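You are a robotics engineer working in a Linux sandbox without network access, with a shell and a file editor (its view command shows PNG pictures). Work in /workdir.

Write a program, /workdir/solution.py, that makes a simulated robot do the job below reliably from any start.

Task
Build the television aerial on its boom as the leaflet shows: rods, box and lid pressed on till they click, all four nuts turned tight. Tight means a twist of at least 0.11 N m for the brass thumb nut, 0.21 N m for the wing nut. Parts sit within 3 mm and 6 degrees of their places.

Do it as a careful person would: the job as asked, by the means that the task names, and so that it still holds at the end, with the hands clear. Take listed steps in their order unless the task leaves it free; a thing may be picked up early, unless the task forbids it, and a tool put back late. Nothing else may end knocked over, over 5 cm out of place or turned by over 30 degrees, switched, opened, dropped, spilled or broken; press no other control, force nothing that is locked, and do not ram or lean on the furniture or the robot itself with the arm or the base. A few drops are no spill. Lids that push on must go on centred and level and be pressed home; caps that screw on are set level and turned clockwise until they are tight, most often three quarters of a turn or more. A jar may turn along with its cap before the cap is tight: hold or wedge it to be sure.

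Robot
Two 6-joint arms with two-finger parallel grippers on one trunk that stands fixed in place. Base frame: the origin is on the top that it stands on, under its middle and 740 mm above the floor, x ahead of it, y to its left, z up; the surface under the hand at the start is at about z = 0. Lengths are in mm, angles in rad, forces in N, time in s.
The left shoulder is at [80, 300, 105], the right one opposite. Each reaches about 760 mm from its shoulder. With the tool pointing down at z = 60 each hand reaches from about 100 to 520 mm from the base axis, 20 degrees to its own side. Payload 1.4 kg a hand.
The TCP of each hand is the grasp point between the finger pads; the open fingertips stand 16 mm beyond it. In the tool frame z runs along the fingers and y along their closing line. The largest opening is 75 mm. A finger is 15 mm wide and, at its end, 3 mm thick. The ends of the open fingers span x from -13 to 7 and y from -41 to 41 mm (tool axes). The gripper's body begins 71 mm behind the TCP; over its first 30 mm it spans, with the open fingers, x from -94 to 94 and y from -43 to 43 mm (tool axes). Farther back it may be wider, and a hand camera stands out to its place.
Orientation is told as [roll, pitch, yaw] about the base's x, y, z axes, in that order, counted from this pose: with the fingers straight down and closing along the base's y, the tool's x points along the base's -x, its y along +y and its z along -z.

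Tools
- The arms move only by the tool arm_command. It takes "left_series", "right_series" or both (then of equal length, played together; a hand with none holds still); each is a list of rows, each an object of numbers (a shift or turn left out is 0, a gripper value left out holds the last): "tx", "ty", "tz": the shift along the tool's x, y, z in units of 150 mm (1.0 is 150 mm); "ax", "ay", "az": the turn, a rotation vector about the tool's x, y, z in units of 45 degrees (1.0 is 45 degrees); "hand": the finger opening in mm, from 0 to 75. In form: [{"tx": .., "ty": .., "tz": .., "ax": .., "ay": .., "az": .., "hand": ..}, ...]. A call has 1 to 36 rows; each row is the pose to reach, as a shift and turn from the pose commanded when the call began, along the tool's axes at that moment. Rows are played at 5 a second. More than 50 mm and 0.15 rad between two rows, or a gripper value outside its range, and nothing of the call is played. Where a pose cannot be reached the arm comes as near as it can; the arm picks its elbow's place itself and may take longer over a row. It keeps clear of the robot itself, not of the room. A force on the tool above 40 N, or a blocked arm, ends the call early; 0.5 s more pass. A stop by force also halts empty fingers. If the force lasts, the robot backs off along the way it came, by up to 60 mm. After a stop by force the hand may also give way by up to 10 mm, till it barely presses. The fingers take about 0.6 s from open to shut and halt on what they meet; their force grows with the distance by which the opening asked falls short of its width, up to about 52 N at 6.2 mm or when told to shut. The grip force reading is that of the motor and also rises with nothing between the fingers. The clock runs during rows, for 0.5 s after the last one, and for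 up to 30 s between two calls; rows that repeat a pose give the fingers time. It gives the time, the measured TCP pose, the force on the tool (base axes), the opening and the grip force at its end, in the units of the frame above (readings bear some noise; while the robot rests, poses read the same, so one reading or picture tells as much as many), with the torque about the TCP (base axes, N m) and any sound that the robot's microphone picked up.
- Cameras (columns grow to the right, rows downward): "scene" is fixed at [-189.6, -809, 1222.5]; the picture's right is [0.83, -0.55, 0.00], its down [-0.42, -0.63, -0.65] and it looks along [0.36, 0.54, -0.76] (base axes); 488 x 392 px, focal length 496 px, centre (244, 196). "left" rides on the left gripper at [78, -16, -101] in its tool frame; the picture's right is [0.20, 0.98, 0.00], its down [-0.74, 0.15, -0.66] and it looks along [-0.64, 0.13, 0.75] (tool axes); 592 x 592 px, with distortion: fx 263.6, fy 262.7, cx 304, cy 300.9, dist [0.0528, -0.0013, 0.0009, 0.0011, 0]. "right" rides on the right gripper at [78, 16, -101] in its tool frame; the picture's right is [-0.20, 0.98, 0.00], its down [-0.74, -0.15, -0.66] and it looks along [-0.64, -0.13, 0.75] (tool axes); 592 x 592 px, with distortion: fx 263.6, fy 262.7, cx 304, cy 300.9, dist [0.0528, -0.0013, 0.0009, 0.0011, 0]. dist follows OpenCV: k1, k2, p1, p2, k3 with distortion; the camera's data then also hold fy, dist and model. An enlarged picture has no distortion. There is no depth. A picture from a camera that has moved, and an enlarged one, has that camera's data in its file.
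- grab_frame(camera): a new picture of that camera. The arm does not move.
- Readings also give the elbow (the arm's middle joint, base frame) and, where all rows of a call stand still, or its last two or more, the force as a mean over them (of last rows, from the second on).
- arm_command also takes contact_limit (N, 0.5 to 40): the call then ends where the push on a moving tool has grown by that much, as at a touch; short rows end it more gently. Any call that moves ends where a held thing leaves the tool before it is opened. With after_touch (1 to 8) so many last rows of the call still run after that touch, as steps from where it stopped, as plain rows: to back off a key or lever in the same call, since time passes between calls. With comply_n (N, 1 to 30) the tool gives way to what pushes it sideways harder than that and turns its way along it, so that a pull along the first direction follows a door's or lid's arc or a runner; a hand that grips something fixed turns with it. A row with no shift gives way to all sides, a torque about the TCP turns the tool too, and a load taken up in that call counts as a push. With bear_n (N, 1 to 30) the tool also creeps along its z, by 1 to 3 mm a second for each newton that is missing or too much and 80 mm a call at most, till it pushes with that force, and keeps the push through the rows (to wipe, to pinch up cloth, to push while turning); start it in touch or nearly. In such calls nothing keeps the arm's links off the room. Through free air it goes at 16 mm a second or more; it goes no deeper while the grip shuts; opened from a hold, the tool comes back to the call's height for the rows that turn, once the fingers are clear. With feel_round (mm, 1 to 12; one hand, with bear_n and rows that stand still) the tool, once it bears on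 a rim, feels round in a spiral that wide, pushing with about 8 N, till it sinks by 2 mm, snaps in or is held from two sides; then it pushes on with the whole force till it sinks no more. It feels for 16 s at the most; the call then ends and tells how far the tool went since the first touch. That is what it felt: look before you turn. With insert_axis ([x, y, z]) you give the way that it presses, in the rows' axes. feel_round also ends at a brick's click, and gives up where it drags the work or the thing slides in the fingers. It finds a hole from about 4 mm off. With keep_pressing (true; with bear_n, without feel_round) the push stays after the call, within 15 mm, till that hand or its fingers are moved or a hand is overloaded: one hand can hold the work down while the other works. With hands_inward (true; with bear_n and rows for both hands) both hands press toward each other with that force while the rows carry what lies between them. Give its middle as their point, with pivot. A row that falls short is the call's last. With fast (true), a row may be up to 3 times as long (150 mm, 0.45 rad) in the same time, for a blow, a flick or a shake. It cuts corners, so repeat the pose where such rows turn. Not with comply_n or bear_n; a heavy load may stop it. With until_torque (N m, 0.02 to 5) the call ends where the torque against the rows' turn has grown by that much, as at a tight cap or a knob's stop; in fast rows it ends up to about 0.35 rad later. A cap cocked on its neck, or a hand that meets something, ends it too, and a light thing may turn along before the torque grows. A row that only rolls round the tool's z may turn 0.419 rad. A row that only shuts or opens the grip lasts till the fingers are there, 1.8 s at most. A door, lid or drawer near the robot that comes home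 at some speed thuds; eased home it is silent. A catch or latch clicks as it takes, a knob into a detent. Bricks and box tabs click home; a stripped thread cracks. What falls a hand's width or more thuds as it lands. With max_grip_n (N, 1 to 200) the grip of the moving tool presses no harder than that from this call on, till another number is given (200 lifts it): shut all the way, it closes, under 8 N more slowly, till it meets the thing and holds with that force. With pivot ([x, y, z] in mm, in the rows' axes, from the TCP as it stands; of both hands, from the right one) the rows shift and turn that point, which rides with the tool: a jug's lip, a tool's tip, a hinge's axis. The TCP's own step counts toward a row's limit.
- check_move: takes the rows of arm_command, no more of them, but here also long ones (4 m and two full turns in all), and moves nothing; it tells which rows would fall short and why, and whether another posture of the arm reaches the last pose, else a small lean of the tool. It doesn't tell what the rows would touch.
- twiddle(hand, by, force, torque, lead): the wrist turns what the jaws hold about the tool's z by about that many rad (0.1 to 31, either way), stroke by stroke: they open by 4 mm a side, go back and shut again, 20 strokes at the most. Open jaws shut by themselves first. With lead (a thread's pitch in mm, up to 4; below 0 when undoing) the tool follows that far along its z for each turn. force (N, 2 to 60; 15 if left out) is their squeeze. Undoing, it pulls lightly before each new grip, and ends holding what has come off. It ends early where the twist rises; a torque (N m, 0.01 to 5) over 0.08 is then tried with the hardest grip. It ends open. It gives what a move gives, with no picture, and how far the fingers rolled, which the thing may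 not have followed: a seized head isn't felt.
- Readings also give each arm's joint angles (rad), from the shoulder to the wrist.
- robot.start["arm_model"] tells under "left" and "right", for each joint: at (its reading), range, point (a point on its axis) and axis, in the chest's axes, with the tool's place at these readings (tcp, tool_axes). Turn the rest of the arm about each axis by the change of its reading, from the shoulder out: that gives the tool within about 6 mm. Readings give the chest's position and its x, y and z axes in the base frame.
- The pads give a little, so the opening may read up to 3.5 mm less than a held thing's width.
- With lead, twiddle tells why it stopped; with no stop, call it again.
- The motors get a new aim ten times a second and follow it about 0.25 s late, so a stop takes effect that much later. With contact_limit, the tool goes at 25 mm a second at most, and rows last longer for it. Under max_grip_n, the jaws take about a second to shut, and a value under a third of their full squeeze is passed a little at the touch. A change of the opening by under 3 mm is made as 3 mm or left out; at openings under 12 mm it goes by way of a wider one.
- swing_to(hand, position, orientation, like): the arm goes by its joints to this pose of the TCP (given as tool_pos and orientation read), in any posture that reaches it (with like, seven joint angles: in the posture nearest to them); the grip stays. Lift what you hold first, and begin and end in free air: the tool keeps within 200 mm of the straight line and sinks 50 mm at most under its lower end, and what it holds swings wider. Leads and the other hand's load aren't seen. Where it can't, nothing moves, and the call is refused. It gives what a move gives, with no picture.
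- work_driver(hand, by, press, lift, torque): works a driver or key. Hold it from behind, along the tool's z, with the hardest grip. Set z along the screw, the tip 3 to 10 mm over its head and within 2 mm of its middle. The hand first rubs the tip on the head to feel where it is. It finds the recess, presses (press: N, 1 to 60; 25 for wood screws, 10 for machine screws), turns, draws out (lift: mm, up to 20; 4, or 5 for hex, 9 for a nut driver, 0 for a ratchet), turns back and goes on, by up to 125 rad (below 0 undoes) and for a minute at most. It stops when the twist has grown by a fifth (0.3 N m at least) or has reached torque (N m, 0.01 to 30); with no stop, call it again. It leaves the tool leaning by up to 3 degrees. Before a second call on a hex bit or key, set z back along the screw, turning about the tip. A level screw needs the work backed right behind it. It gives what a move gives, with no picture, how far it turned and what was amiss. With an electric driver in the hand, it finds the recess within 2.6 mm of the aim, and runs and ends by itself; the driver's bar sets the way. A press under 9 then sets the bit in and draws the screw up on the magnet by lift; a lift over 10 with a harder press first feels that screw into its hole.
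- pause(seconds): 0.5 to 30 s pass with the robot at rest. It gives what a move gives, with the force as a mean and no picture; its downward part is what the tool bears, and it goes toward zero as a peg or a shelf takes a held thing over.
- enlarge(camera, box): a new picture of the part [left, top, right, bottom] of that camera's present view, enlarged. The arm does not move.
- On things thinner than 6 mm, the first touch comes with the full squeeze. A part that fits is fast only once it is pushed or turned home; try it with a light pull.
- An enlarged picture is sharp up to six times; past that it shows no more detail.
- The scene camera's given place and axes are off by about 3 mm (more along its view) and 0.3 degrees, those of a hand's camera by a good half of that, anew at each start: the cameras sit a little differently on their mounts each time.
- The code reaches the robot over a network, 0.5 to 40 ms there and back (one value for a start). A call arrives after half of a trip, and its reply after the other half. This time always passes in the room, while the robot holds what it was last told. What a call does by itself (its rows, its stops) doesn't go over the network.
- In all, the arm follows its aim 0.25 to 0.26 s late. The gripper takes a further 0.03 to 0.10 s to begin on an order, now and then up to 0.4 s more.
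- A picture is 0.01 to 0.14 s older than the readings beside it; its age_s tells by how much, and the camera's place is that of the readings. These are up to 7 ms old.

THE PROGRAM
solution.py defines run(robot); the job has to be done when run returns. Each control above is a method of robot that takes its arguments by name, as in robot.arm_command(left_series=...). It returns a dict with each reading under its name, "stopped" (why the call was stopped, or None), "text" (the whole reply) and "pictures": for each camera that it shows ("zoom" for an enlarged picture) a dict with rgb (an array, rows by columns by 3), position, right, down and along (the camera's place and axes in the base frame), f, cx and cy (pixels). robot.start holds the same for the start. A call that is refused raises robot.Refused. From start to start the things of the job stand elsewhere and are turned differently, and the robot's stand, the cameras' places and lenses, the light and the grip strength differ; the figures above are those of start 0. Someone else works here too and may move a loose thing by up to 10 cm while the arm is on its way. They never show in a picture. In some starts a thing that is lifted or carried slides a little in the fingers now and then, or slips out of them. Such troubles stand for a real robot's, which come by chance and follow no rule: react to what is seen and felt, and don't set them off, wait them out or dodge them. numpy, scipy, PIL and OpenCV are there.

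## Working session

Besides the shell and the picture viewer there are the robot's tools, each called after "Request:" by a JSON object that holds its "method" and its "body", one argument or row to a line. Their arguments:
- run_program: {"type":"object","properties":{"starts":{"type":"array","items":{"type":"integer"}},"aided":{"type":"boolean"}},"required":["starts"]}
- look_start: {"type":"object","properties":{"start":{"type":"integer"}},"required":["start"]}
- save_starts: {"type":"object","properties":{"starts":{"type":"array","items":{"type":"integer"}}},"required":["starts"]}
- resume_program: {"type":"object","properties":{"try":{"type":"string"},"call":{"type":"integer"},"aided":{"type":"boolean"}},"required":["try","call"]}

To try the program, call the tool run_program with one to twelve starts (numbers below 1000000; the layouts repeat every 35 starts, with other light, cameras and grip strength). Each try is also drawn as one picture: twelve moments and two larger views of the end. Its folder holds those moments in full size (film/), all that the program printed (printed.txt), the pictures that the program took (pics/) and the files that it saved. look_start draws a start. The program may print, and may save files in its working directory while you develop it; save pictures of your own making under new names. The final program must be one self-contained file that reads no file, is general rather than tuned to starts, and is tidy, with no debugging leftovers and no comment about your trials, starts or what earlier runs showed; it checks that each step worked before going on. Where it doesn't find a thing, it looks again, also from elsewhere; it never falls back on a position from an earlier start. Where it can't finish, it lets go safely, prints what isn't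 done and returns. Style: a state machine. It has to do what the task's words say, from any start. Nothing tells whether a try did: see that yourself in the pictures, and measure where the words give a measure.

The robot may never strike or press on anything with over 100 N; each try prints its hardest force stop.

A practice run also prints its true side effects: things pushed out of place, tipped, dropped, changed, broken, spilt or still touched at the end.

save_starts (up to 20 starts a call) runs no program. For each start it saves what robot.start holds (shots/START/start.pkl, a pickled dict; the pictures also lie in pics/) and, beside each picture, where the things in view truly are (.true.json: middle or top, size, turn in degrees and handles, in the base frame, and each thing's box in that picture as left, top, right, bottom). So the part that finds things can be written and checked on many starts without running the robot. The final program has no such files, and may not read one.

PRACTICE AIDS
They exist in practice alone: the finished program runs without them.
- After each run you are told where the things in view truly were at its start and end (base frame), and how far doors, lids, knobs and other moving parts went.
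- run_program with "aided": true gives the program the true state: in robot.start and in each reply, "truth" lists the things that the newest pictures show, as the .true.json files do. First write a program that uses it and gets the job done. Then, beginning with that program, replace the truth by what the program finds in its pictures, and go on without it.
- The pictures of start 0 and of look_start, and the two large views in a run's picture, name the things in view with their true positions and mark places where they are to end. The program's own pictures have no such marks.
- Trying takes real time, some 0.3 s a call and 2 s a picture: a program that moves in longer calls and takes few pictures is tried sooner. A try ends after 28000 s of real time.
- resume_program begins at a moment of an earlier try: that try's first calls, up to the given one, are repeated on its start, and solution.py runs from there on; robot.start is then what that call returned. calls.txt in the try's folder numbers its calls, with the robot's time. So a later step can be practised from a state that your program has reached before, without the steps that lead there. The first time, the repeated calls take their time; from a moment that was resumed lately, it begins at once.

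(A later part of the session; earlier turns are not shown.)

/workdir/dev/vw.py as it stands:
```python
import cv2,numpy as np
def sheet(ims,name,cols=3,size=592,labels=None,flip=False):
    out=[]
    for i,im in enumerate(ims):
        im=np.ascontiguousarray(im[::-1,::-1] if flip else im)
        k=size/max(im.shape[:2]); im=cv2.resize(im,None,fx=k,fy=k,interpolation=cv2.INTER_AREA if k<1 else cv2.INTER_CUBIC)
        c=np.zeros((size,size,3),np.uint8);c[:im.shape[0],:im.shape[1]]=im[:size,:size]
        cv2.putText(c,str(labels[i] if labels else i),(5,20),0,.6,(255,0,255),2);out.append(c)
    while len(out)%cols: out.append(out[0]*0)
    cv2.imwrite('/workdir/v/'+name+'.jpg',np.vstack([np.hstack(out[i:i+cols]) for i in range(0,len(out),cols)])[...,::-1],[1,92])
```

```bash
cd /workdir; ls runs/058_start162 | head -20; ls runs/058_start162/film; cat runs/058_start162/printed.txt; cat dev/mu.py; cat dev/mr.py; cat dev/mp.py; cat dev/sh.py
```

```text
calls.txt
film
film.png
pics
printed.txt
solution.py
00_0s.png
01_63s.png
02_157s.png
03_253s.png
04_391s.png
05_618s.png
06_970s.png
07_1199s.png
08_1487s.png
09_1831s.png
10_2506s.png
11_2837s.png
pick: a move with the board was stopped: stopped in row 2 (right hand): the held thing left the tool; the commanded pose is now the measured one
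Not done: reflector, rod, rod, rod, rod, rod, rod, rod, rod
class Enough(BaseException): pass
def run(robot):
    robot=Spy(robot);now=robot.start
    job,state=resume(robot);NCALL[0]=811;cell=job.cell;cell.active=None
    for a in cell.arms: a.note(now);a.aim=a.motors.copy();a.hand=a.opening;a.aim_known=False
    job.lost[WING_NUT]=np.array([420,480,60.]);job.searches=1
    f=Job.choose
    def choose(self):
        if sum(s.done for s in self.seats)>=4 or NCALL[0]>1700: raise Enough()
        return f(self)
    Job.choose=choose
    try: job.run(job.choose)
    except Enough: pass
    except Exception:
        print(traceback.format_exc());raise
    _print('done',sum(s.done for s in job.seats),'of 19; cpu %.0f'%time.process_time())
def run(robot):
    robot=Spy(robot)
    if SPOIL and int(robot.start["left_tool_pos"][0]*10)%2: spoil()
    try:
        if CK: job,state=resume(robot)
        else: job=Job(robot);state=job.set_up
        job.run(state)
    except Exception:
        print(traceback.format_exc());raise
    _print('done',sum(s.done for s in job.seats),'of 19; cpu %.0f'%time.process_time())
SPOIL=False
class Enough(BaseException): pass
def run(robot):
    robot=Spy(robot)
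    try:
        job,state=resume(robot)
        n0=sum(s.done for s in job.seats);c0=NCALL[0]
        f=Job.choose
        def choose(self):
            if sum(s.done for s in self.seats)>=n0+MORE or NCALL[0]>c0+CALLS: raise Enough()
            return f(self)
        Job.choose=choose
        job.run(state)
    except Enough: pass
    except Exception:
        print(traceback.format_exc());raise
    _print('done',sum(s.done for s in job.seats),'of 19; cpu %.0f'%time.process_time())
MORE,CALLS=2,260
import sys,glob,cv2
sys.path.insert(0,'/workdir/dev');import vw
# usage: sh.py cols size files...
cols,size=int(sys.argv[1]),int(sys.argv[2]);fs=sys.argv[3:]
vw.sheet([cv2.imread(f)[...,::-1] for f in fs],'a',cols,size,[f.split('/')[-1][:22] for f in fs])
```

```bash
cd /workdir; cat src/h_cell.py
```

```text
# ---------------------------------------------------------------------------
# The work place: both arms, what is known of the room, and where to look from
# ---------------------------------------------------------------------------

SIGHT_LINE = unit([-0.2, 0.0, 1.0])          # tool axes: the middle of what the hand leaves free of its picture


class Cell:
    """One arm works at a time, while the other is parked."""

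    def __init__(self, robot):
        self.robot = robot
        self.arms = [Arm(robot, "left"), Arm(robot, "right")]
        self.boom = self.leaflet = self.active = None
        self.parts, self.surveyed = [], False
        self.sought = None                    # the kind of part that is being searched for
        self.looks = []                       # what has been looked at, and from where
        self.failed_holds = []                # tool poses at which a part could not be taken
        self.shunned_places = []              # where no part is to be set down
        self._maps = {}

    def loose(self):
        return [part for part in self.parts if not part.held and not part.mounted]

    def missing(self, kind):
        """Of how many parts of a kind it is not known where they are."""
        return kind.count - sum(part.kind is kind for part in self.parts)

    def doubtful(self):
        return [part for part in self.loose() if part.score < 0.6 or self.missing(part.kind) < 0]

    def forget(self, part):
        if part in self.parts:
            self.parts.remove(part)

    def mistrust(self, tools):
        """The cost of these tool poses for being near to ones that have not worked, or like them."""
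        return sum(0.45 * (np.linalg.norm((tools - T)[:, :3] * (30, 30, 30, scale), axis=(1, 2)) < 20)
                   for T in self.failed_holds for scale in (1, 0.2))

    def lying_at(self, seat):
        """The loose parts that would be hard to get at once this seat is filled."""
        cover = Heights(solids_of(seat.kind.shape, seat.pose(self.boom)), 22)
        return [part for part in self.loose() if part.kind is not UNKNOWN
                and cover.above(part.core * (1, 1, 0) + circle((0, 0, 0), Z, part.kind.spread)).min() < 0]

    def neighbours(self, part):
        """The loose parts that may keep the nearer hand from this one, the likeliest first."""
        base = min((arm.base for arm in self.arms), key=lambda base: norm(base - part.core))
        lane = part.core + np.outer((0, 60, 120, 180), unit(base - part.core))
        aside = {other: np.linalg.norm(lane - other.core, axis=1).min() for other in self.loose()}
        return sorted((other for other in aside if other.kind not in (part.kind, UNKNOWN) and aside[other] < 110),
                      key=aside.get)

    def obstacles(self, arm, without=None, maps=Heights):
        things = [(part.kind.shape, part.pose) for part in self.parts if part is not without and not part.held]
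        key = (arm.side, maps, self.surveyed, self.boom.tobytes(), b"".join(T.tobytes() for _, T in things))
        if key not in self._maps:
            if len(self._maps) > 5:
                del self._maps[next(iter(self._maps))]
            solids = [points for shape, T in things for points in solids_of(shape, T)]
            if not self.surveyed:
                solids += [carry(self.boom, slab(*WORK_AREA, 42)), carry(self.boom, slab((-30, 30), (170, 300), 88))]
            self._maps[key] = Obstacles(arm, solids + furniture(self.boom, self.leaflet), maps)
        return self._maps[key]

    def look_out(self, swing):
        """Find the boom roughly, before anything is known: raise each hand in turn and look over the table."""
        self.park()
        views, fits = [], []
        for arm in self.arms:
            arm.errors = ERROR_MEAN.copy()
            arm.anchor()
            arm.follow(joint_path(arm, [arm.q, np.r_[swing, LOOKOUT[1:]]], 36), free=True, hand=75)
            views.append(arm.look())
            places = [shift(x, y * arm.mirror, 0) for x in range(240, 400, 50) for y in range(-20, 500, 40)]
            fits.append(seek_boom(arm, views[-1], places))
            arm.follow(joint_path(arm, [arm.q, PARKED], 36), free=True)
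        found = max(fits, key=lambda found: found.score)
        if found.score < 0.6:
            raise Trouble("the boom does not show")
        self.find_leaflet(found.pose[:2, 3], views)
        self.boom = shift(*found.pose[:2, 3], 0)

    def find_leaflet(self, boom, hand_views):
        """It stands behind the boom.  The scene camera is tried first, since its place is known better."""
        pictures = [reply["pictures"]["scene"] for reply in (self.robot.grab_frame(camera="scene"), self.robot.start)]
        for view in [*map(View, pictures), *hand_views]:
            place, score = scan_table(LEAFLET, view, boom[0] + (160, 340), boom[1] + (-150, 150), 6)
            if score > 0.6:
                self.leaflet = place
                return
        raise Trouble("the leaflet does not show")

    def park(self):
        if self.active:
            self.travel(self.active, PARKED)
            self.active = None

    def travel(self, arm, goal, load=None, hand=None):
        """Take an arm through free air to a posture, with the points that it carries or with a new opening."""
        if self.active is not arm:
            self.park()
            self.active = arm
        if hand is not None and hand < arm.opening - 20:
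            arm.grip(hand)
        for _ in range(3):
            arm.anchor()
            way = self.obstacles(arm).way_to(goal, max(arm.opening, hand or 0), load)
            stopped = arm.follow(way, free=True, hand=hand)
            if stopped:
                raise Trouble(f"the {arm.side} arm was stopped on its way: {stopped}")
            if arm.aim_known:
                return

    def viewpoints(self, arm, target, distance, rolls=(-1.6, -0.8, 0, 0.8, 1.6), leans=np.arange(-0.4, 1.0, 0.13),
                   side_leans=(-0.6, -0.3, 0, 0.3, 0.6)):
        """Postures from which the camera sees the target, each with the slant of its line of sight."""
        heading = math.atan2(*(target - arm.base)[1::-1])
        R = np.array([tool_axes(heading, *angles) for angles in itertools.product(leans, rolls, side_leans)])
        rays = R @ SIGHT_LINE
        T = np.tile(np.eye(4), (len(R), 1, 1))
        T[:, :3, :3], T[:, :3, 3] = R, target - distance * rays - R @ arm.mount[:3, 3]
        q, margin = arm.solve(T)
        q, T, rays = q[margin > 0.05], T[margin > 0.05], rays[margin > 0.05]
        around = self.obstacles(arm)
        open_line = around.tight.above(target - np.arange(90, distance, 15)[:, None, None] * rays).min(0) > 0
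        good = open_line & (around.far_clearance(q, T, 75) > 20)
        return q[good], np.arccos(-rays[good, 2])

    def face(self, target, distances):
        """Bring a camera to look at the target, from another side than before."""
        best, unlike = None, [place for seen, place in self.looks if norm(seen - target) < 60][-3:]
        for arm, distance in itertools.product(self.arms, distances):
            q, slant = self.viewpoints(arm, target, distance)
            if len(q):
                cost = slant + 0.08 * np.abs(q - arm.q).sum(1) + 0.15 * (arm is not self.active) + distance / 500
                rays = arm.pose_at(q)[:, :3, :3] @ SIGHT_LINE
                for place in unlike:
                    cost += np.maximum(0, 0.6 - np.linalg.norm(rays - unit(target - place), axis=1)) * 3
                if best is None or cost.min() < best[0]:
                    best = cost.min(), arm, q[np.argmin(cost)]
        if best is None:
            raise NoWay("no camera can be brought to look there")
        _, arm, goal = best
        self.looks.append((target, carry(arm.pose_at(goal), arm.mount[:3, 3])))
        self.travel(arm, goal, hand=75)
        return arm

    def confirm_boom(self):
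        """Its holes repeat along it, so look at an end from closer by, and try places all along its line."""
        for y in (240, -240, 160):
            arm = self.face(carry(self.boom, (0, y, 25)), (320, 370))
            found = seek_boom(arm, arm.look(), [self.boom @ shift(0, along, 0) for along in range(-160, 161, 40)])
            if found.score > 0.6:
                way = gap(self.boom, found.pose)[:2]
                self.boom = shift(*way / (1 if abs(way[1]) > 35 else 2), 0) @ self.boom
                return
        raise Trouble("the boom is not where it seemed to be")

    def calibrate(self):
        """Look at the boom from postures that differ as much as they can, until the errors are known."""
        calibration = Calibration(self.arms, self.boom)
        for arm in self.arms:
            choices = np.vstack([self.viewpoints(arm, carry(self.boom, (0, y, 25)), distance, (-1.7, -0.8, 0, 0.8, 1.7),
                                                 np.arange(-0.3, 0.7, 0.15), (-0.4, 0, 0.4))[0]
                                 for y in (-230, -80, 80, 230) for distance in (215, 260)])
            choices = choices[np.linspace(0, len(choices) - 1, 150).astype(int)]
            found, mounted = 0, False
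            for _ in range(20):
                gains = []
                for q in choices:
                    A, noise = calibration.slopes(arm, q)
                    seen = np.linalg.inv(trust(0.3, (0.05, 0.4, 0.05)))
                    spread = A @ calibration.covariance @ A.T
                    gains.append(np.linalg.slogdet(np.eye(6) + spread @ np.linalg.inv(noise + seen))[1])
                goal, choices = choices[np.argmax(gains)], np.delete(choices, np.argmax(gains), 0)
                try:
                    self.travel(arm, goal)
                except NoWay:
                    continue
                mounted = mounted or mount_camera(arm)
                found += calibration.sight(arm, arm.look())
                self.boom = calibration.boom
                if found >= 8:
                    break
            else:
                raise Trouble(f"the {arm.side} camera does not find the boom")

    def tiles(self):
        """Middles of the squares in which the table is searched."""
        (near, far), (right, left) = WORK_AREA
        tiles = []
        for k, y in enumerate(np.linspace(left - 100, right + 100, 6)):
            for x in np.linspace(near + 110, far - 110, 4)[::(-1) ** k]:
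                middle = carry(self.boom, (x, y, 0))
                behind, beside, _ = carry(inv(self.leaflet), middle)
                if behind < 0 or abs(beside) > 160:
                    tiles.append(middle)
        return tiles

    def scan(self, place, distances=(300, 360, 430), half=130):
        """Look at a square of the table, if a camera can be brought there."""
        middle = place * (1, 1, 0)
        try:
            arm = self.face(middle, distances)
        except NoWay:
            return
        self.notice(arm, arm.look(middle + slab((-half, half), (-half, half), 0), 1.0))

    def look_again(self, part):
        """Find out anew what a thing is, from close by."""
        if part in self.parts:
            part.score = part.detail = 0.0
            self.scan(part.core, (200, 250, 320, 400), 85)

    def blockers(self, arm, without=None):
        """What may hide a thing from this arm's camera."""
        things = [(part.kind.shape, part.pose) for part in self.parts
                  if part is not without and part.kind is not UNKNOWN and (part.held or part.mounted)]
        return [(gripper(round(arm.opening)), arm.pose), (BOOM, self.boom), (STEP, self.boom)] + things

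    def assembly(self, without=None):
        """The boom with the parts that are on it, as one shape; and the nuts, whose turn is not known so well."""
        parts = [part for part in self.parts if part.mounted and part is not without]
        nuts = [part for part in parts if part.kind in (WING_NUT, THUMB_NUT)]
        items = [displaced(item, (inv(self.boom) @ part.pose)[:3, 3]) for part in parts if part not in nuts
                 for item in part.kind.shape.items]
        return Shape(*BOOM.items, *items), nuts

    def hidden_pixels(self, arm, view):
        """The pixels that show the robot, the leaflet or the wall."""
        lumps = [np.r_[circle((0, 0, 0), Z, 52), circle((-20, 0, 110), Z, 52)],
                 np.r_[circle((-20, 0, 110), Z, 35), circle((-150, 0, 400), Z, 45)]]
        for each in self.arms:
            x, y, _ = each.base
            places = np.r_[[each.base], each.chain(each.q)[1][1:4]]
            lumps += [slab((x - 42, x + 42), (y - 105, y + 105), 3)]
            lumps += [np.vstack([circle(a + (b - a) * t, axis, 48, 8) for axis in (X, Y, Z)])
                      for a, b in zip(places, places[1:]) for t in np.linspace(0, 1, 7)]
        lumps = [points for points in lumps if carry(inv(view.pose), points)[:, 2].min() > 20]
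        lumps += solids_of(gripper(round(arm.opening)), arm.pose)
        lumps += solids_of(LEAFLET, self.leaflet) + [carry(self.leaflet, slab((0, 190), (-215, 215), 0))]
        wall = view.over_table(lambda P: carry(inv(self.boom), P)[..., 0]) > WALL - 5
        return cv2.dilate(view.cover(lumps), disc(view.f[0] / 55)) | wall

    def on_table(self, place, spare):
        """Whether a place lies in the work area, or no farther than this beyond its ends and clear of the neighbour."""
        (near, far), (right, left) = WORK_AREA
        x, y, _ = carry(inv(self.boom), place)
        beside_kit = y < NEIGHBOUR[1][1] + 12 and NEIGHBOUR[0][0] - 25 < x < NEIGHBOUR[0][1] + 25
        return near - 40 < x < far + min(spare, 0) and right - spare < y < left + spare and not beside_kit

    def floor(self, place):
        """The height of what a part lies on at this place: the table or the dipole's step."""
        return 6.0 if STEP.distance(carry(inv(self.boom), [(*place[:2], 3)]))[0] < 2 else 0.0

    def notice(self, arm, view, without=None):
        """Bring what is known of the loose parts up to date with a view."""
        hidden = self.hidden_pixels(arm, view)
        room = cv2.distanceTransform(np.pad(1 - hidden, 1), cv2.DIST_L2, 3)[1:-1, 1:-1]
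        blockers = self.blockers(arm)

        def detail_at(point, clear_mm):
            C = carry(inv(view.pose), point)
            u, v = np.clip(np.rint(view.pixels(C)), 0, view.size - 1).astype(int)
            detail, steep = view.f[0] / max(C[2], 1), view.pose[2, 3] - point[2] > 0.4 * norm(C)
            return detail if steep and C[2] > 40 and detail > 0.85 and room[v, u] > clear_mm * detail else 0.0

        for part in [part for part in self.loose() if part is not without]:
            detail = detail_at(part.core, 14)
            if detail and part.kind is UNKNOWN:
                self.parts.remove(part)
            elif detail > 0.5 * part.detail:
                found = fit_lying(part.kind, part.pose, view, blockers, self.floor(part.core), 3.5, askew=0.55)
                if found.score < 0.55 and found.seen > 50 or part.score < 0.6 and detail > part.detail:
                    self.parts.remove(part)
                elif found.seen > 50 and detail > 0.8 * part.detail:
                    part.pose, part.detail = found.pose, detail
        fixed = solids_of(BOOM, self.boom) + [s for p in self.parts if p.held or p.mounted
                                              for s in solids_of(p.kind.shape, p.pose)]
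        fixed, wooden = (cv2.dilate(view.cover(solids), disc(view.f[0] / 100))
                         for solids in (fixed, solids_of(STEP, self.boom)))
        for spot in find_spots(view, hidden | fixed, wooden):
            known = view.cover([s for part in self.parts for s in solids_of(part.kind.shape, part.pose)])
            detail = detail_at(spot.place, 12)
            if (not detail or not self.on_table(spot.place, 95) or spot.thickness > 70
                    or cv2.dilate(known, disc(4 * detail))[spot.middle[1], spot.middle[0]]):
                continue
            kinds = {kind: 1.0 if self.missing(kind) > 0 else 0.88 for kind in KINDS if kind.colour == spot.colour
                     and sum(part.kind is kind and (part.held or part.mounted) for part in self.parts) < kind.count}
            best = recognise(view, spot, kinds, blockers, self.floor(spot.place))
            if self.sought in kinds and not (best and best.score > 0.5) and spot.thickness > 10 and detail > 1.2:
                best = recognise_any_way(view, spot, self.sought, blockers, self.floor(spot.place))
            if best and best.score > 0.5:
                self.admit(best, detail)
            elif self.on_table(spot.place, -25) and not self.floor(spot.place) and spot.thickness > 11:
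                self.admit(Part(UNKNOWN, shift(*spot.place[:2], 0)), detail)

    def admit(self, part, detail):
        """Add a part that has been found, in place of older entries that cannot be true as well."""
        part.detail = detail
        if part.kind is not UNKNOWN:
            for other in self.loose():
                if part.kind.shape.distance(carry(inv(part.pose), other.core)[None])[0] < 5:
                    self.parts.remove(other)
        self.parts.append(part)
```

```bash
cd /workdir; ls -d runs/*start22 runs/*start57 runs/*start92 runs/*start127 2>/dev/null; for d in runs/*start22 runs/*start57; do echo $d; ls $d | grep ck | tr '\n' ' '; echo; done; cat dev/env.py; cat dev/build.py; sed -n 1,80p dev/spy.py 2>/dev/null; ls dev
```

```text
runs/047_start22
runs/052_start57
runs/047_start22
ck0149_choose_.pkl ck0158_fit_clamp_block.pkl ck0181_choose_clamp_block.pkl ck0194_fit_strap.pkl ck0215_choose_strap.pkl ck0234_choose_wing_nut.pkl ck0261_choose_wing_nut.pkl ck0270_fit_wing_nut.pkl ck0423_choose_wing_nut.pkl ck0433_look_round_wing_nut.pkl ck0436_choose_wing_nut.pkl ck0444_look_round_wing_nut.pkl ck0447_choose_wing_nut.pkl ck0466_choose_wing_nut.pkl ck0493_choose_wing_nut.pkl ck0502_fit_wing_nut.pkl ck0683_choose_wing_nut.pkl ck0696_fit_box_base.pkl ck0716_choose_box_base.pkl ck0744_choose_dipole.pkl ck0758_fit_dipole.pkl ck0785_choose_dipole.pkl ck0794_fit_board.pkl ck0830_choose_board.pkl ck0844_fit_thumb_nut.pkl ck1000_choose_thumb_nut.pkl ck1026_fit_thumb_nut.pkl ck1160_choose_thumb_nut.pkl ck1192_choose_lid.pkl ck1204_fit_lid.pkl ck1227_choose_lid.pkl ck1251_choose_reflector.pkl ck1269_fit_reflector.pkl ck1298_choose_reflector.pkl ck1320_choose_rod.pkl ck1340_choose_rod.pkl ck1355_fit_rod.pkl ck1377_choose_rod.pkl ck1399_choose_rod.pkl ck1419_choose_rod.pkl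 ck1434_fit_rod.pkl ck1462_choose_rod.pkl ck1478_choose_rod.pkl ck1494_fit_rod.pkl ck1516_choose_rod.pkl ck1523_recover_rod.pkl ck1526_look_round_rod.pkl ck1529_choose_rod.pkl ck1539_recover_rod.pkl ck1541_look_round_rod.pkl ck1544_choose_rod.pkl ck1560_choose_rod.pkl ck1569_fit_rod.pkl ck1593_choose_rod.pkl ck1613_choose_rod.pkl ck1637_choose_rod.pkl ck1646_fit_rod.pkl ck1668_choose_rod.pkl ck1696_choose_rod.pkl ck1709_fit_rod.pkl ck1740_choose_rod.pkl ck1763_choose_rod.pkl ck1783_choose_rod.pkl ck1792_fit_rod.pkl ck1820_choose_rod.pkl ck1828_look_round_rod.pkl ck1831_choose_rod.pkl ck1839_look_round_rod.pkl ck1845_choose_rod.pkl ck1853_look_round_rod.pkl ck1856_choose_rod.pkl ck1857_look_round_rod.pkl ck1857_recover_rod.pkl ck1863_choose_rod.pkl ck1872_look_round_rod.pkl ck1876_choose_rod.pkl ck1884_look_round_rod.pkl ck1887_choose_rod.pkl ck1888_look_round_rod.pkl ck1888_recover_rod.pkl ck1894_choose_rod.pkl ck1902_look_round_rod.pkl ck1905_choose_rod.pkl ck1921_choose_rod.pkl ck1933_fit_rod.pkl ck1959_choose_rod.pkl d0152_017_hover_clamp_block.jpg d0158_019_held_clamp_block.jpg d0162_020_guide_clamp_block.jpg d0164_021_guide_clamp_block.jpg d0171_022_guide_clamp_block.jpg d0174_023_guide_clamp_block.jpg d0176_024_guide_clamp_block.jpg d0178_025_guide_clamp_block.jpg d0181_026_seat_clamp_block.jpg 
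runs/052_start57
ck0154_choose_.pkl ck0168_fit_clamp_block.pkl ck0196_choose_clamp_block.pkl ck0215_fit_strap.pkl ck0242_choose_strap.pkl ck0245_look_round_wing_nut.pkl ck0248_choose_wing_nut.pkl ck0252_look_round_wing_nut.pkl ck0264_choose_wing_nut.pkl ck0272_recover_wing_nut.pkl ck0275_look_round_wing_nut.pkl ck0278_choose_wing_nut.pkl ck0282_choose_wing_nut.pkl ck0282_look_round_wing_nut.pkl ck0285_look_round_wing_nut.pkl ck0291_choose_wing_nut.pkl ck0295_look_round_wing_nut.pkl ck0298_choose_wing_nut.pkl ck0302_look_round_wing_nut.pkl ck0305_choose_wing_nut.pkl ck0313_recover_wing_nut.pkl ck0315_look_round_wing_nut.pkl ck0321_choose_wing_nut.pkl ck0352_recover_wing_nut.pkl ck0354_look_round_wing_nut.pkl ck0360_choose_wing_nut.pkl ck0402_choose_wing_nut.pkl ck0422_choose_wing_nut.pkl ck0431_fit_wing_nut.pkl ck0530_choose_wing_nut.pkl ck0537_choose_wing_nut.pkl ck0540_choose_wing_nut.pkl ck0548_look_round_wing_nut.pkl ck0551_choose_wing_nut.pkl ck0555_look_round_wing_nut.pkl ck0558_choose_wing_nut.pkl ck0567_look_round_wing_nut.pkl ck0573_choose_wing_nut.pkl ck0577_look_round_wing_nut.pkl ck0583_choose_wing_nut.pkl ck0592_look_round_wing_nut.pkl ck0595_choose_wing_nut.pkl ck0608_recover_wing_nut.pkl ck0610_look_round_wing_nut.pkl ck0622_choose_wing_nut.pkl ck0647_choose_wing_nut.pkl ck0686_choose_wing_nut.pkl ck0695_fit_wing_nut.pkl ck0884_choose_wing_nut.pkl ck0895_fit_box_base.pkl ck0917_choose_box_base.pkl ck0941_choose_dipole.pkl ck0953_fit_dipole.pkl ck0989_choose_dipole.pkl ck0998_fit_board.pkl ck1036_choose_board.pkl ck1055_fit_thumb_nut.pkl ck1179_choose_thumb_nut.pkl ck1199_fit_thumb_nut.pkl ck1328_choose_thumb_nut.pkl ck1354_choose_lid.pkl ck1373_fit_lid.pkl ck1400_choose_lid.pkl ck1418_choose_reflector.pkl ck1435_fit_reflector.pkl ck1461_choose_reflector.pkl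 ck1486_choose_rod.pkl ck1508_choose_rod.pkl ck1527_fit_rod.pkl ck1558_choose_rod.pkl ck1578_choose_rod.pkl ck1596_choose_rod.pkl ck1610_fit_rod.pkl ck1640_choose_rod.pkl ck1656_choose_rod.pkl ck1665_fit_rod.pkl ck1699_choose_rod.pkl ck1706_recover_rod.pkl ck1708_look_round_rod.pkl ck1711_choose_rod.pkl ck1719_recover_rod.pkl ck1721_look_round_rod.pkl ck1727_choose_rod.pkl ck1760_recover_rod.pkl ck1761_look_round_rod.pkl ck1767_choose_rod.pkl ck1786_choose_rod.pkl ck1802_choose_rod.pkl ck1811_fit_rod.pkl ck1840_choose_rod.pkl ck1857_fit_rod.pkl ck1883_recover_rod.pkl ck1893_choose_rod.pkl ck1909_fit_rod.pkl ck1944_choose_rod.pkl ck1962_choose_rod.pkl ck1984_choose_rod.pkl ck1999_fit_rod.pkl ck2018_choose_rod.pkl ck2027_look_round_rod.pkl ck2030_choose_rod.pkl ck2059_choose_rod.pkl ck2076_fit_rod.pkl ck2103_choose_rod.pkl ck2109_recover_rod.pkl ck2111_look_round_rod.pkl ck2114_choose_rod.pkl ck2122_recover_rod.pkl ck2124_look_round_rod.pkl ck2127_choose_rod.pkl ck2146_choose_rod.pkl ck2165_choose_rod.pkl ck2180_fit_rod.pkl ck2198_choose_rod.pkl d0158_018_hover_clamp_block.jpg d0168_020_held_clamp_block.jpg d0172_021_guide_clamp_block.jpg d0174_022_guide_clamp_block.jpg d0182_023_guide_clamp_block.jpg d0186_024_guide_clamp_block.jpg d0189_025_guide_clamp_block.jpg d0191_026_guide_clamp_block.jpg d0193_027_guide_clamp_block.jpg d0196_028_seat_clamp_block.jpg 
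import sys,pickle,glob,time,json,os
sys.path.insert(0,'/workdir/dev')
for _f in sorted(glob.glob('/workdir/src/[a-y]_*.py')): exec(compile(open(_f).read(),_f,'exec'))
from vw import sheet
np.set_printoptions(precision=2,suppress=True,linewidth=160)
def draw(view,items,blockers=(),k=1,count=500,crop=None):
    im=cv2.resize(view.rgb,None,fx=k,fy=k,interpolation=cv2.INTER_CUBIC) if k!=1 else view.rgb.copy()
    cols=[(0,255,0),(255,0,255),(0,255,255),(255,0,0),(0,0,255)]
    for j,(shape,T) in enumerate(items):
        line=outline(shape,T,view,blockers,count)
        if len(line.points)==0: continue
        for u in (trace(line,T,view)[0]+.5)*k-.5: cv2.circle(im,(int(u[0]*16),int(u[1]*16)),14,cols[j%5],-1,cv2.LINE_AA,4)
    return im
def rectify(view,T,xs,ys,z,res):
    x,y=np.meshgrid(np.arange(*xs,res),np.arange(*ys,res))
    uv=view.project(carry(T,np.stack([x,y,x*0+z],-1)))
    return cv2.remap(view.rgb,uv.astype(np.float32),None,cv2.INTER_CUBIC)
def unpack(d):
    v=View.__new__(View);v.__dict__.update(d)
    w=View(dict(rgb=d['rgb'],f=1,cx=0,cy=0,right=X,down=Y,along=Z,position=Z));v.colour=w.colour;return v
def lastrun(k=-1): return sorted(glob.glob('/workdir/runs/*'))[k]
def survey(r):
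    l=pickle.load(open(f'/workdir/runs/{r}/log.pkl','rb'));l['v']=[unpack(v[4]) for v in l['views']];return l
SURVEYS=['014_start1','015_start5','016_start0','016_start3','016_start8','016_start14']
NAMES={'short aerial rod':ROD,'long reflector rod':REFLECTOR,'mast clamp block':BLOCK,'mast clamp strap':STRAP,'wing nut':WING_NUT,'brass thumb nut':THUMB_NUT,'junction box base':BASE,'folded dipole':DIPOLE,'matching board':BOARD,'junction box lid':LID}
def drawfit(view,shape,T,blockers=(),size=390,count=250,pad=8):
    line=outline(shape,T,view,blockers,count);uv,n,sc=trace(line,T,view);w=np.hypot(.3*sc,.7);off,cl=edge_offsets(view,uv,n,w)
    lo,hi=uv.min(0)-pad,uv.max(0)+pad;c=(lo+hi)/2;k=size/(hi-lo).max()
    M=np.array([[k,0,size/2-k*c[0]],[0,k,size/2-k*c[1]]]);im=cv2.warpAffine(view.rgb,M,(size,size),flags=cv2.INTER_CUBIC)
    for u,g in zip(uv*k+M[:,2],cl*(np.abs(off)<1.2*w)): cv2.circle(im,(int(u[0]*16),int(u[1]*16)),18,(0,255,0) if g>.5 else (255,0,0),-1,cv2.LINE_AA,4)
    return im
def gather(kind,S=None,runs=None,border=90,thr=.45):
    obs=[];S=S or kind.shape
    for r in runs or SURVEYS:
        l=survey(r)
        for t in l['truth'].values():
            if NAMES.get(t['name']) is not kind: continue
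            c=np.array(t['centre'])+[l['boom'][0,3]-330,0,0]
            for (side,q,P,m,_),v in zip(l['views'],l['v']):
                if not v.inside(v.project(c[None]),border).all() or gripper(75).hides(carry(inv(P),c[None]),carry(inv(P),v.pose[:3,3]),15)[0]: continue
                rest=kind.rests[1] if t['tilt']>45 else kind.rests[0];best=None
                for y in (0,90,180,-90):
                    T=shift(c[0],c[1],0)@turn(Z,(t['yaw']+y)*DEG)@rest
                    for T0 in slide(S,[T],v,12):
                        T0=kind.dropped(T0,v,0)
                        f=fit(S,T0,[v],trust((8,8,1.2),(.5,.5,10)),(),np.geomspace(2.5,.3,6),count=200)
                        if best is None or f.score>best.score: best=f;E=T0
                if best and best.score>thr: obs.append(dict(views=[v],T=best.pose,E=E,prior=trust((8,8,1.2),(.5,.5,10)),score=best.score))
    return obs
def offline(ck):
    exec(open('/workdir/dev/dbg.py').read().split('def listing')[0].replace('def print','def _p'),globals())
    class R: start={};Refused=Exception
    return restore(R(),glob.glob('/workdir/runs/'+ck+'*')[0],Hands)[0]
def tilt(T): return round(math.degrees(math.acos(np.clip(T[2,2],-1,1))))

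@functools.lru_cache(None)
def _pics(run):
    d=glob.glob('/workdir/runs/%s'%run if os.path.isdir('/workdir/runs/'+run) else '/workdir/runs/%s*'%run)[0]
    calls=[int(l.split()[0]) for l in open(d+'/calls.txt') if 'enlarge' in l or 'grab_frame' in l]
    files=sorted(glob.glob(d+'/pics/*.png'),key=lambda f:int(os.path.basename(f).split('_')[0]))
    return dict(zip(calls[::-1],files[::-1]))
def pic(run,n):
    f=_pics(run).get(n)
    if not f: return None
    d=json.load(open(f[:-3]+'json'));d['rgb']=cv2.imread(f)[...,::-1];return View(d)
def ckbefore(run,n):
    fs=sorted(glob.glob('/workdir/runs/%s/ck*'%run));f=[x for x in fs if int(os.path.basename(x)[2:6])<=n] or fs[:1]
    return f[-1][len('/workdir/runs/'):]
def calview(cell,run,n,side=None):
    """picture of call n with the calibrated pose; sets the arm's state"""
    v=pic(run,n);f=_pics(run)[n];name=os.path.basename(f).split('_')[1][:-4]
    if side is None: side=name if name!='zoom' else None
    arms=[a for a in cell.arms if side in(None,a.side)]
    if len(arms)>1 and cell.active: arms=[cell.active]
    arm=arms[0];st=cell.robot.start;keep=arm.errors;arm.errors=np.zeros(13)
    q0=np.array(st[arm.side+'_joint angles'])[[0,1,3,4,5,6]];given=inv(arm.chain(q0)[0])@View(st['pictures'][arm.side]).pose
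    q=arm.solve(v.pose@inv(given))[0];arm.errors=keep;arm.q=q;arm.pose=arm.pose_at(q);v.pose=arm.pose@arm.mount
    return v,arm
import glob,sys
main=sys.argv[1] if len(sys.argv)>1 else None
parts=[open(f).read() for f in sorted(glob.glob('/workdir/src/[a-z]_*.py')) if not(main and '/z_' in f and 'NOZ' in open(main).read())]
if main:
    parts.append(open('/workdir/dev/dbg.py').read())
    parts.append('CK=%r\n'%(glob.glob('/workdir/runs/'+sys.argv[2]+'*')[0] if len(sys.argv)>2 else None))
    if len(sys.argv)>2: print(parts[-1])
    parts.append(open(main).read())
src=''.join(parts).rstrip()+'\n';compile(src,'solution.py','exec')
open('/workdir/solution.py','w').write(src)
base.py
build.py
cal035.pkl
cal037.pkl
dbg.py
e1.py
ed.py
env.py
jam.py
kin.py
l.sh
lint.py
m1.py
m10.py
m11.py
m12.py
m2.py
m3.py
m4.py
m5.py
m6.py
m7.py
m8.py
m9.py
m_survey.py
mbody.py
mbody2.py
ml.py
mosaic.py
mp.py
mq.py
mr.py
mu.py
pfit.py
picks.py
sh.py
shapes0.py
stats.py
t1.py
t10.py
t100.py
t11.py
t12.py
t13.py
t14.py
t15.py
t16.py
t17.py
t18.py
t19.py
t2.py
t20.py
t21.py
t22.py
t23.py
t24.py
t25.py
t26.py
t27.py
t28.py
t29.py
t3.py
t30.py
t31.py
t32.py
t33.py
t34.py
t35.py
t36.py
t37.py
t4.py
t40.py
t41.py
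t42.py
t43.py
t44.py
t45.py
t46.py
t47.py
t48.py
t49.py
t5.py
t50.py
t51.py
t52.py
t53.py
t54.py
t6.py
t60.py
t61.py
t62.py
t63.py
t64.py
t65.py
t66.py
t67.py
t68.py
t69.py
t7.py
t70.py
t71.py
t72.py
t73.py
t74.py
t75.py
t76.py
t77.py
t78.py
t79.py
t8.py
t80.py
t81.py
t82.py
t83.py
t84.py
t85.py
t86.py
t87.py
t88.py
t89.py
t9.py
t90.py
t91.py
t92.py
t93.py
t94.py
t95.py
t96.py
t97.py
t98.py
t99.py
tr.sh
vw.py
wrap.py
```

```bash
cd /workdir; wc -l runs/058_start162/calls.txt; tail -45 runs/058_start162/calls.txt | cut -c1-220; ls runs/058_start162/pics | tail -20; python dev/sh.py 4 480 runs/058_start1{40,43,46,49,51,53,55,58,62,63,67,71}/film/11_*.png
```

```text
1718 runs/058_start162/calls.txt
1674 2791.0 s arm_command
1675 2791.8 s swing_to
1676 2792.9 s arm_command
1677 2792.9 s grab_frame
1678 2794.6 s arm_command
1679 2794.6 s enlarge
1680 2796.3 s arm_command
1681 2797.1 s arm_command
1682 2797.8 s arm_command
1683 2798.5 s arm_command
1684 2799.2 s arm_command
1685 2800.0 s arm_command
1686 2800.7 s arm_command
1687 2802.8 s arm_command
1688 2804.4 s arm_command
1689 2804.4 s enlarge
1690 2805.4 s swing_to
1691 2806.5 s arm_command
1692 2806.5 s enlarge
1693 2806.6 s grab_frame
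1694 2808.6 s arm_command
1695 2810.1 s arm_command
1696 2812.0 s arm_command
1697 2812.7 s swing_to
1698 2813.8 s arm_command
1699 2813.8 s grab_frame
1700 2815.5 s arm_command
1701 2815.5 s enlarge
1702 2817.1 s arm_command
1703 2818.1 s arm_command
1704 2818.8 s arm_command
1705 2819.5 s arm_command
1706 2820.2 s arm_command
1707 2822.1 s arm_command
1708 2823.6 s arm_command
1709 2823.6 s enlarge
1710 2824.6 s swing_to
1711 2825.8 s arm_command
1712 2825.8 s enlarge
1713 2825.8 s grab_frame
1714 2827.9 s arm_command
1715 2829.4 s arm_command
1716 2831.3 s arm_command
1717 2832.1 s swing_to
1718 2837.0 s arm_command
958_zoom.json
958_zoom.png
966_zoom.json
966_zoom.png
971_zoom.json
971_zoom.png
975_zoom.json
975_zoom.png
978_zoom.json
978_zoom.png
980_zoom.json
980_zoom.png
983_zoom.json
983_zoom.png
985_zoom.json
985_zoom.png
990_zoom.json
990_zoom.png
997_zoom.json
997_zoom.png
```

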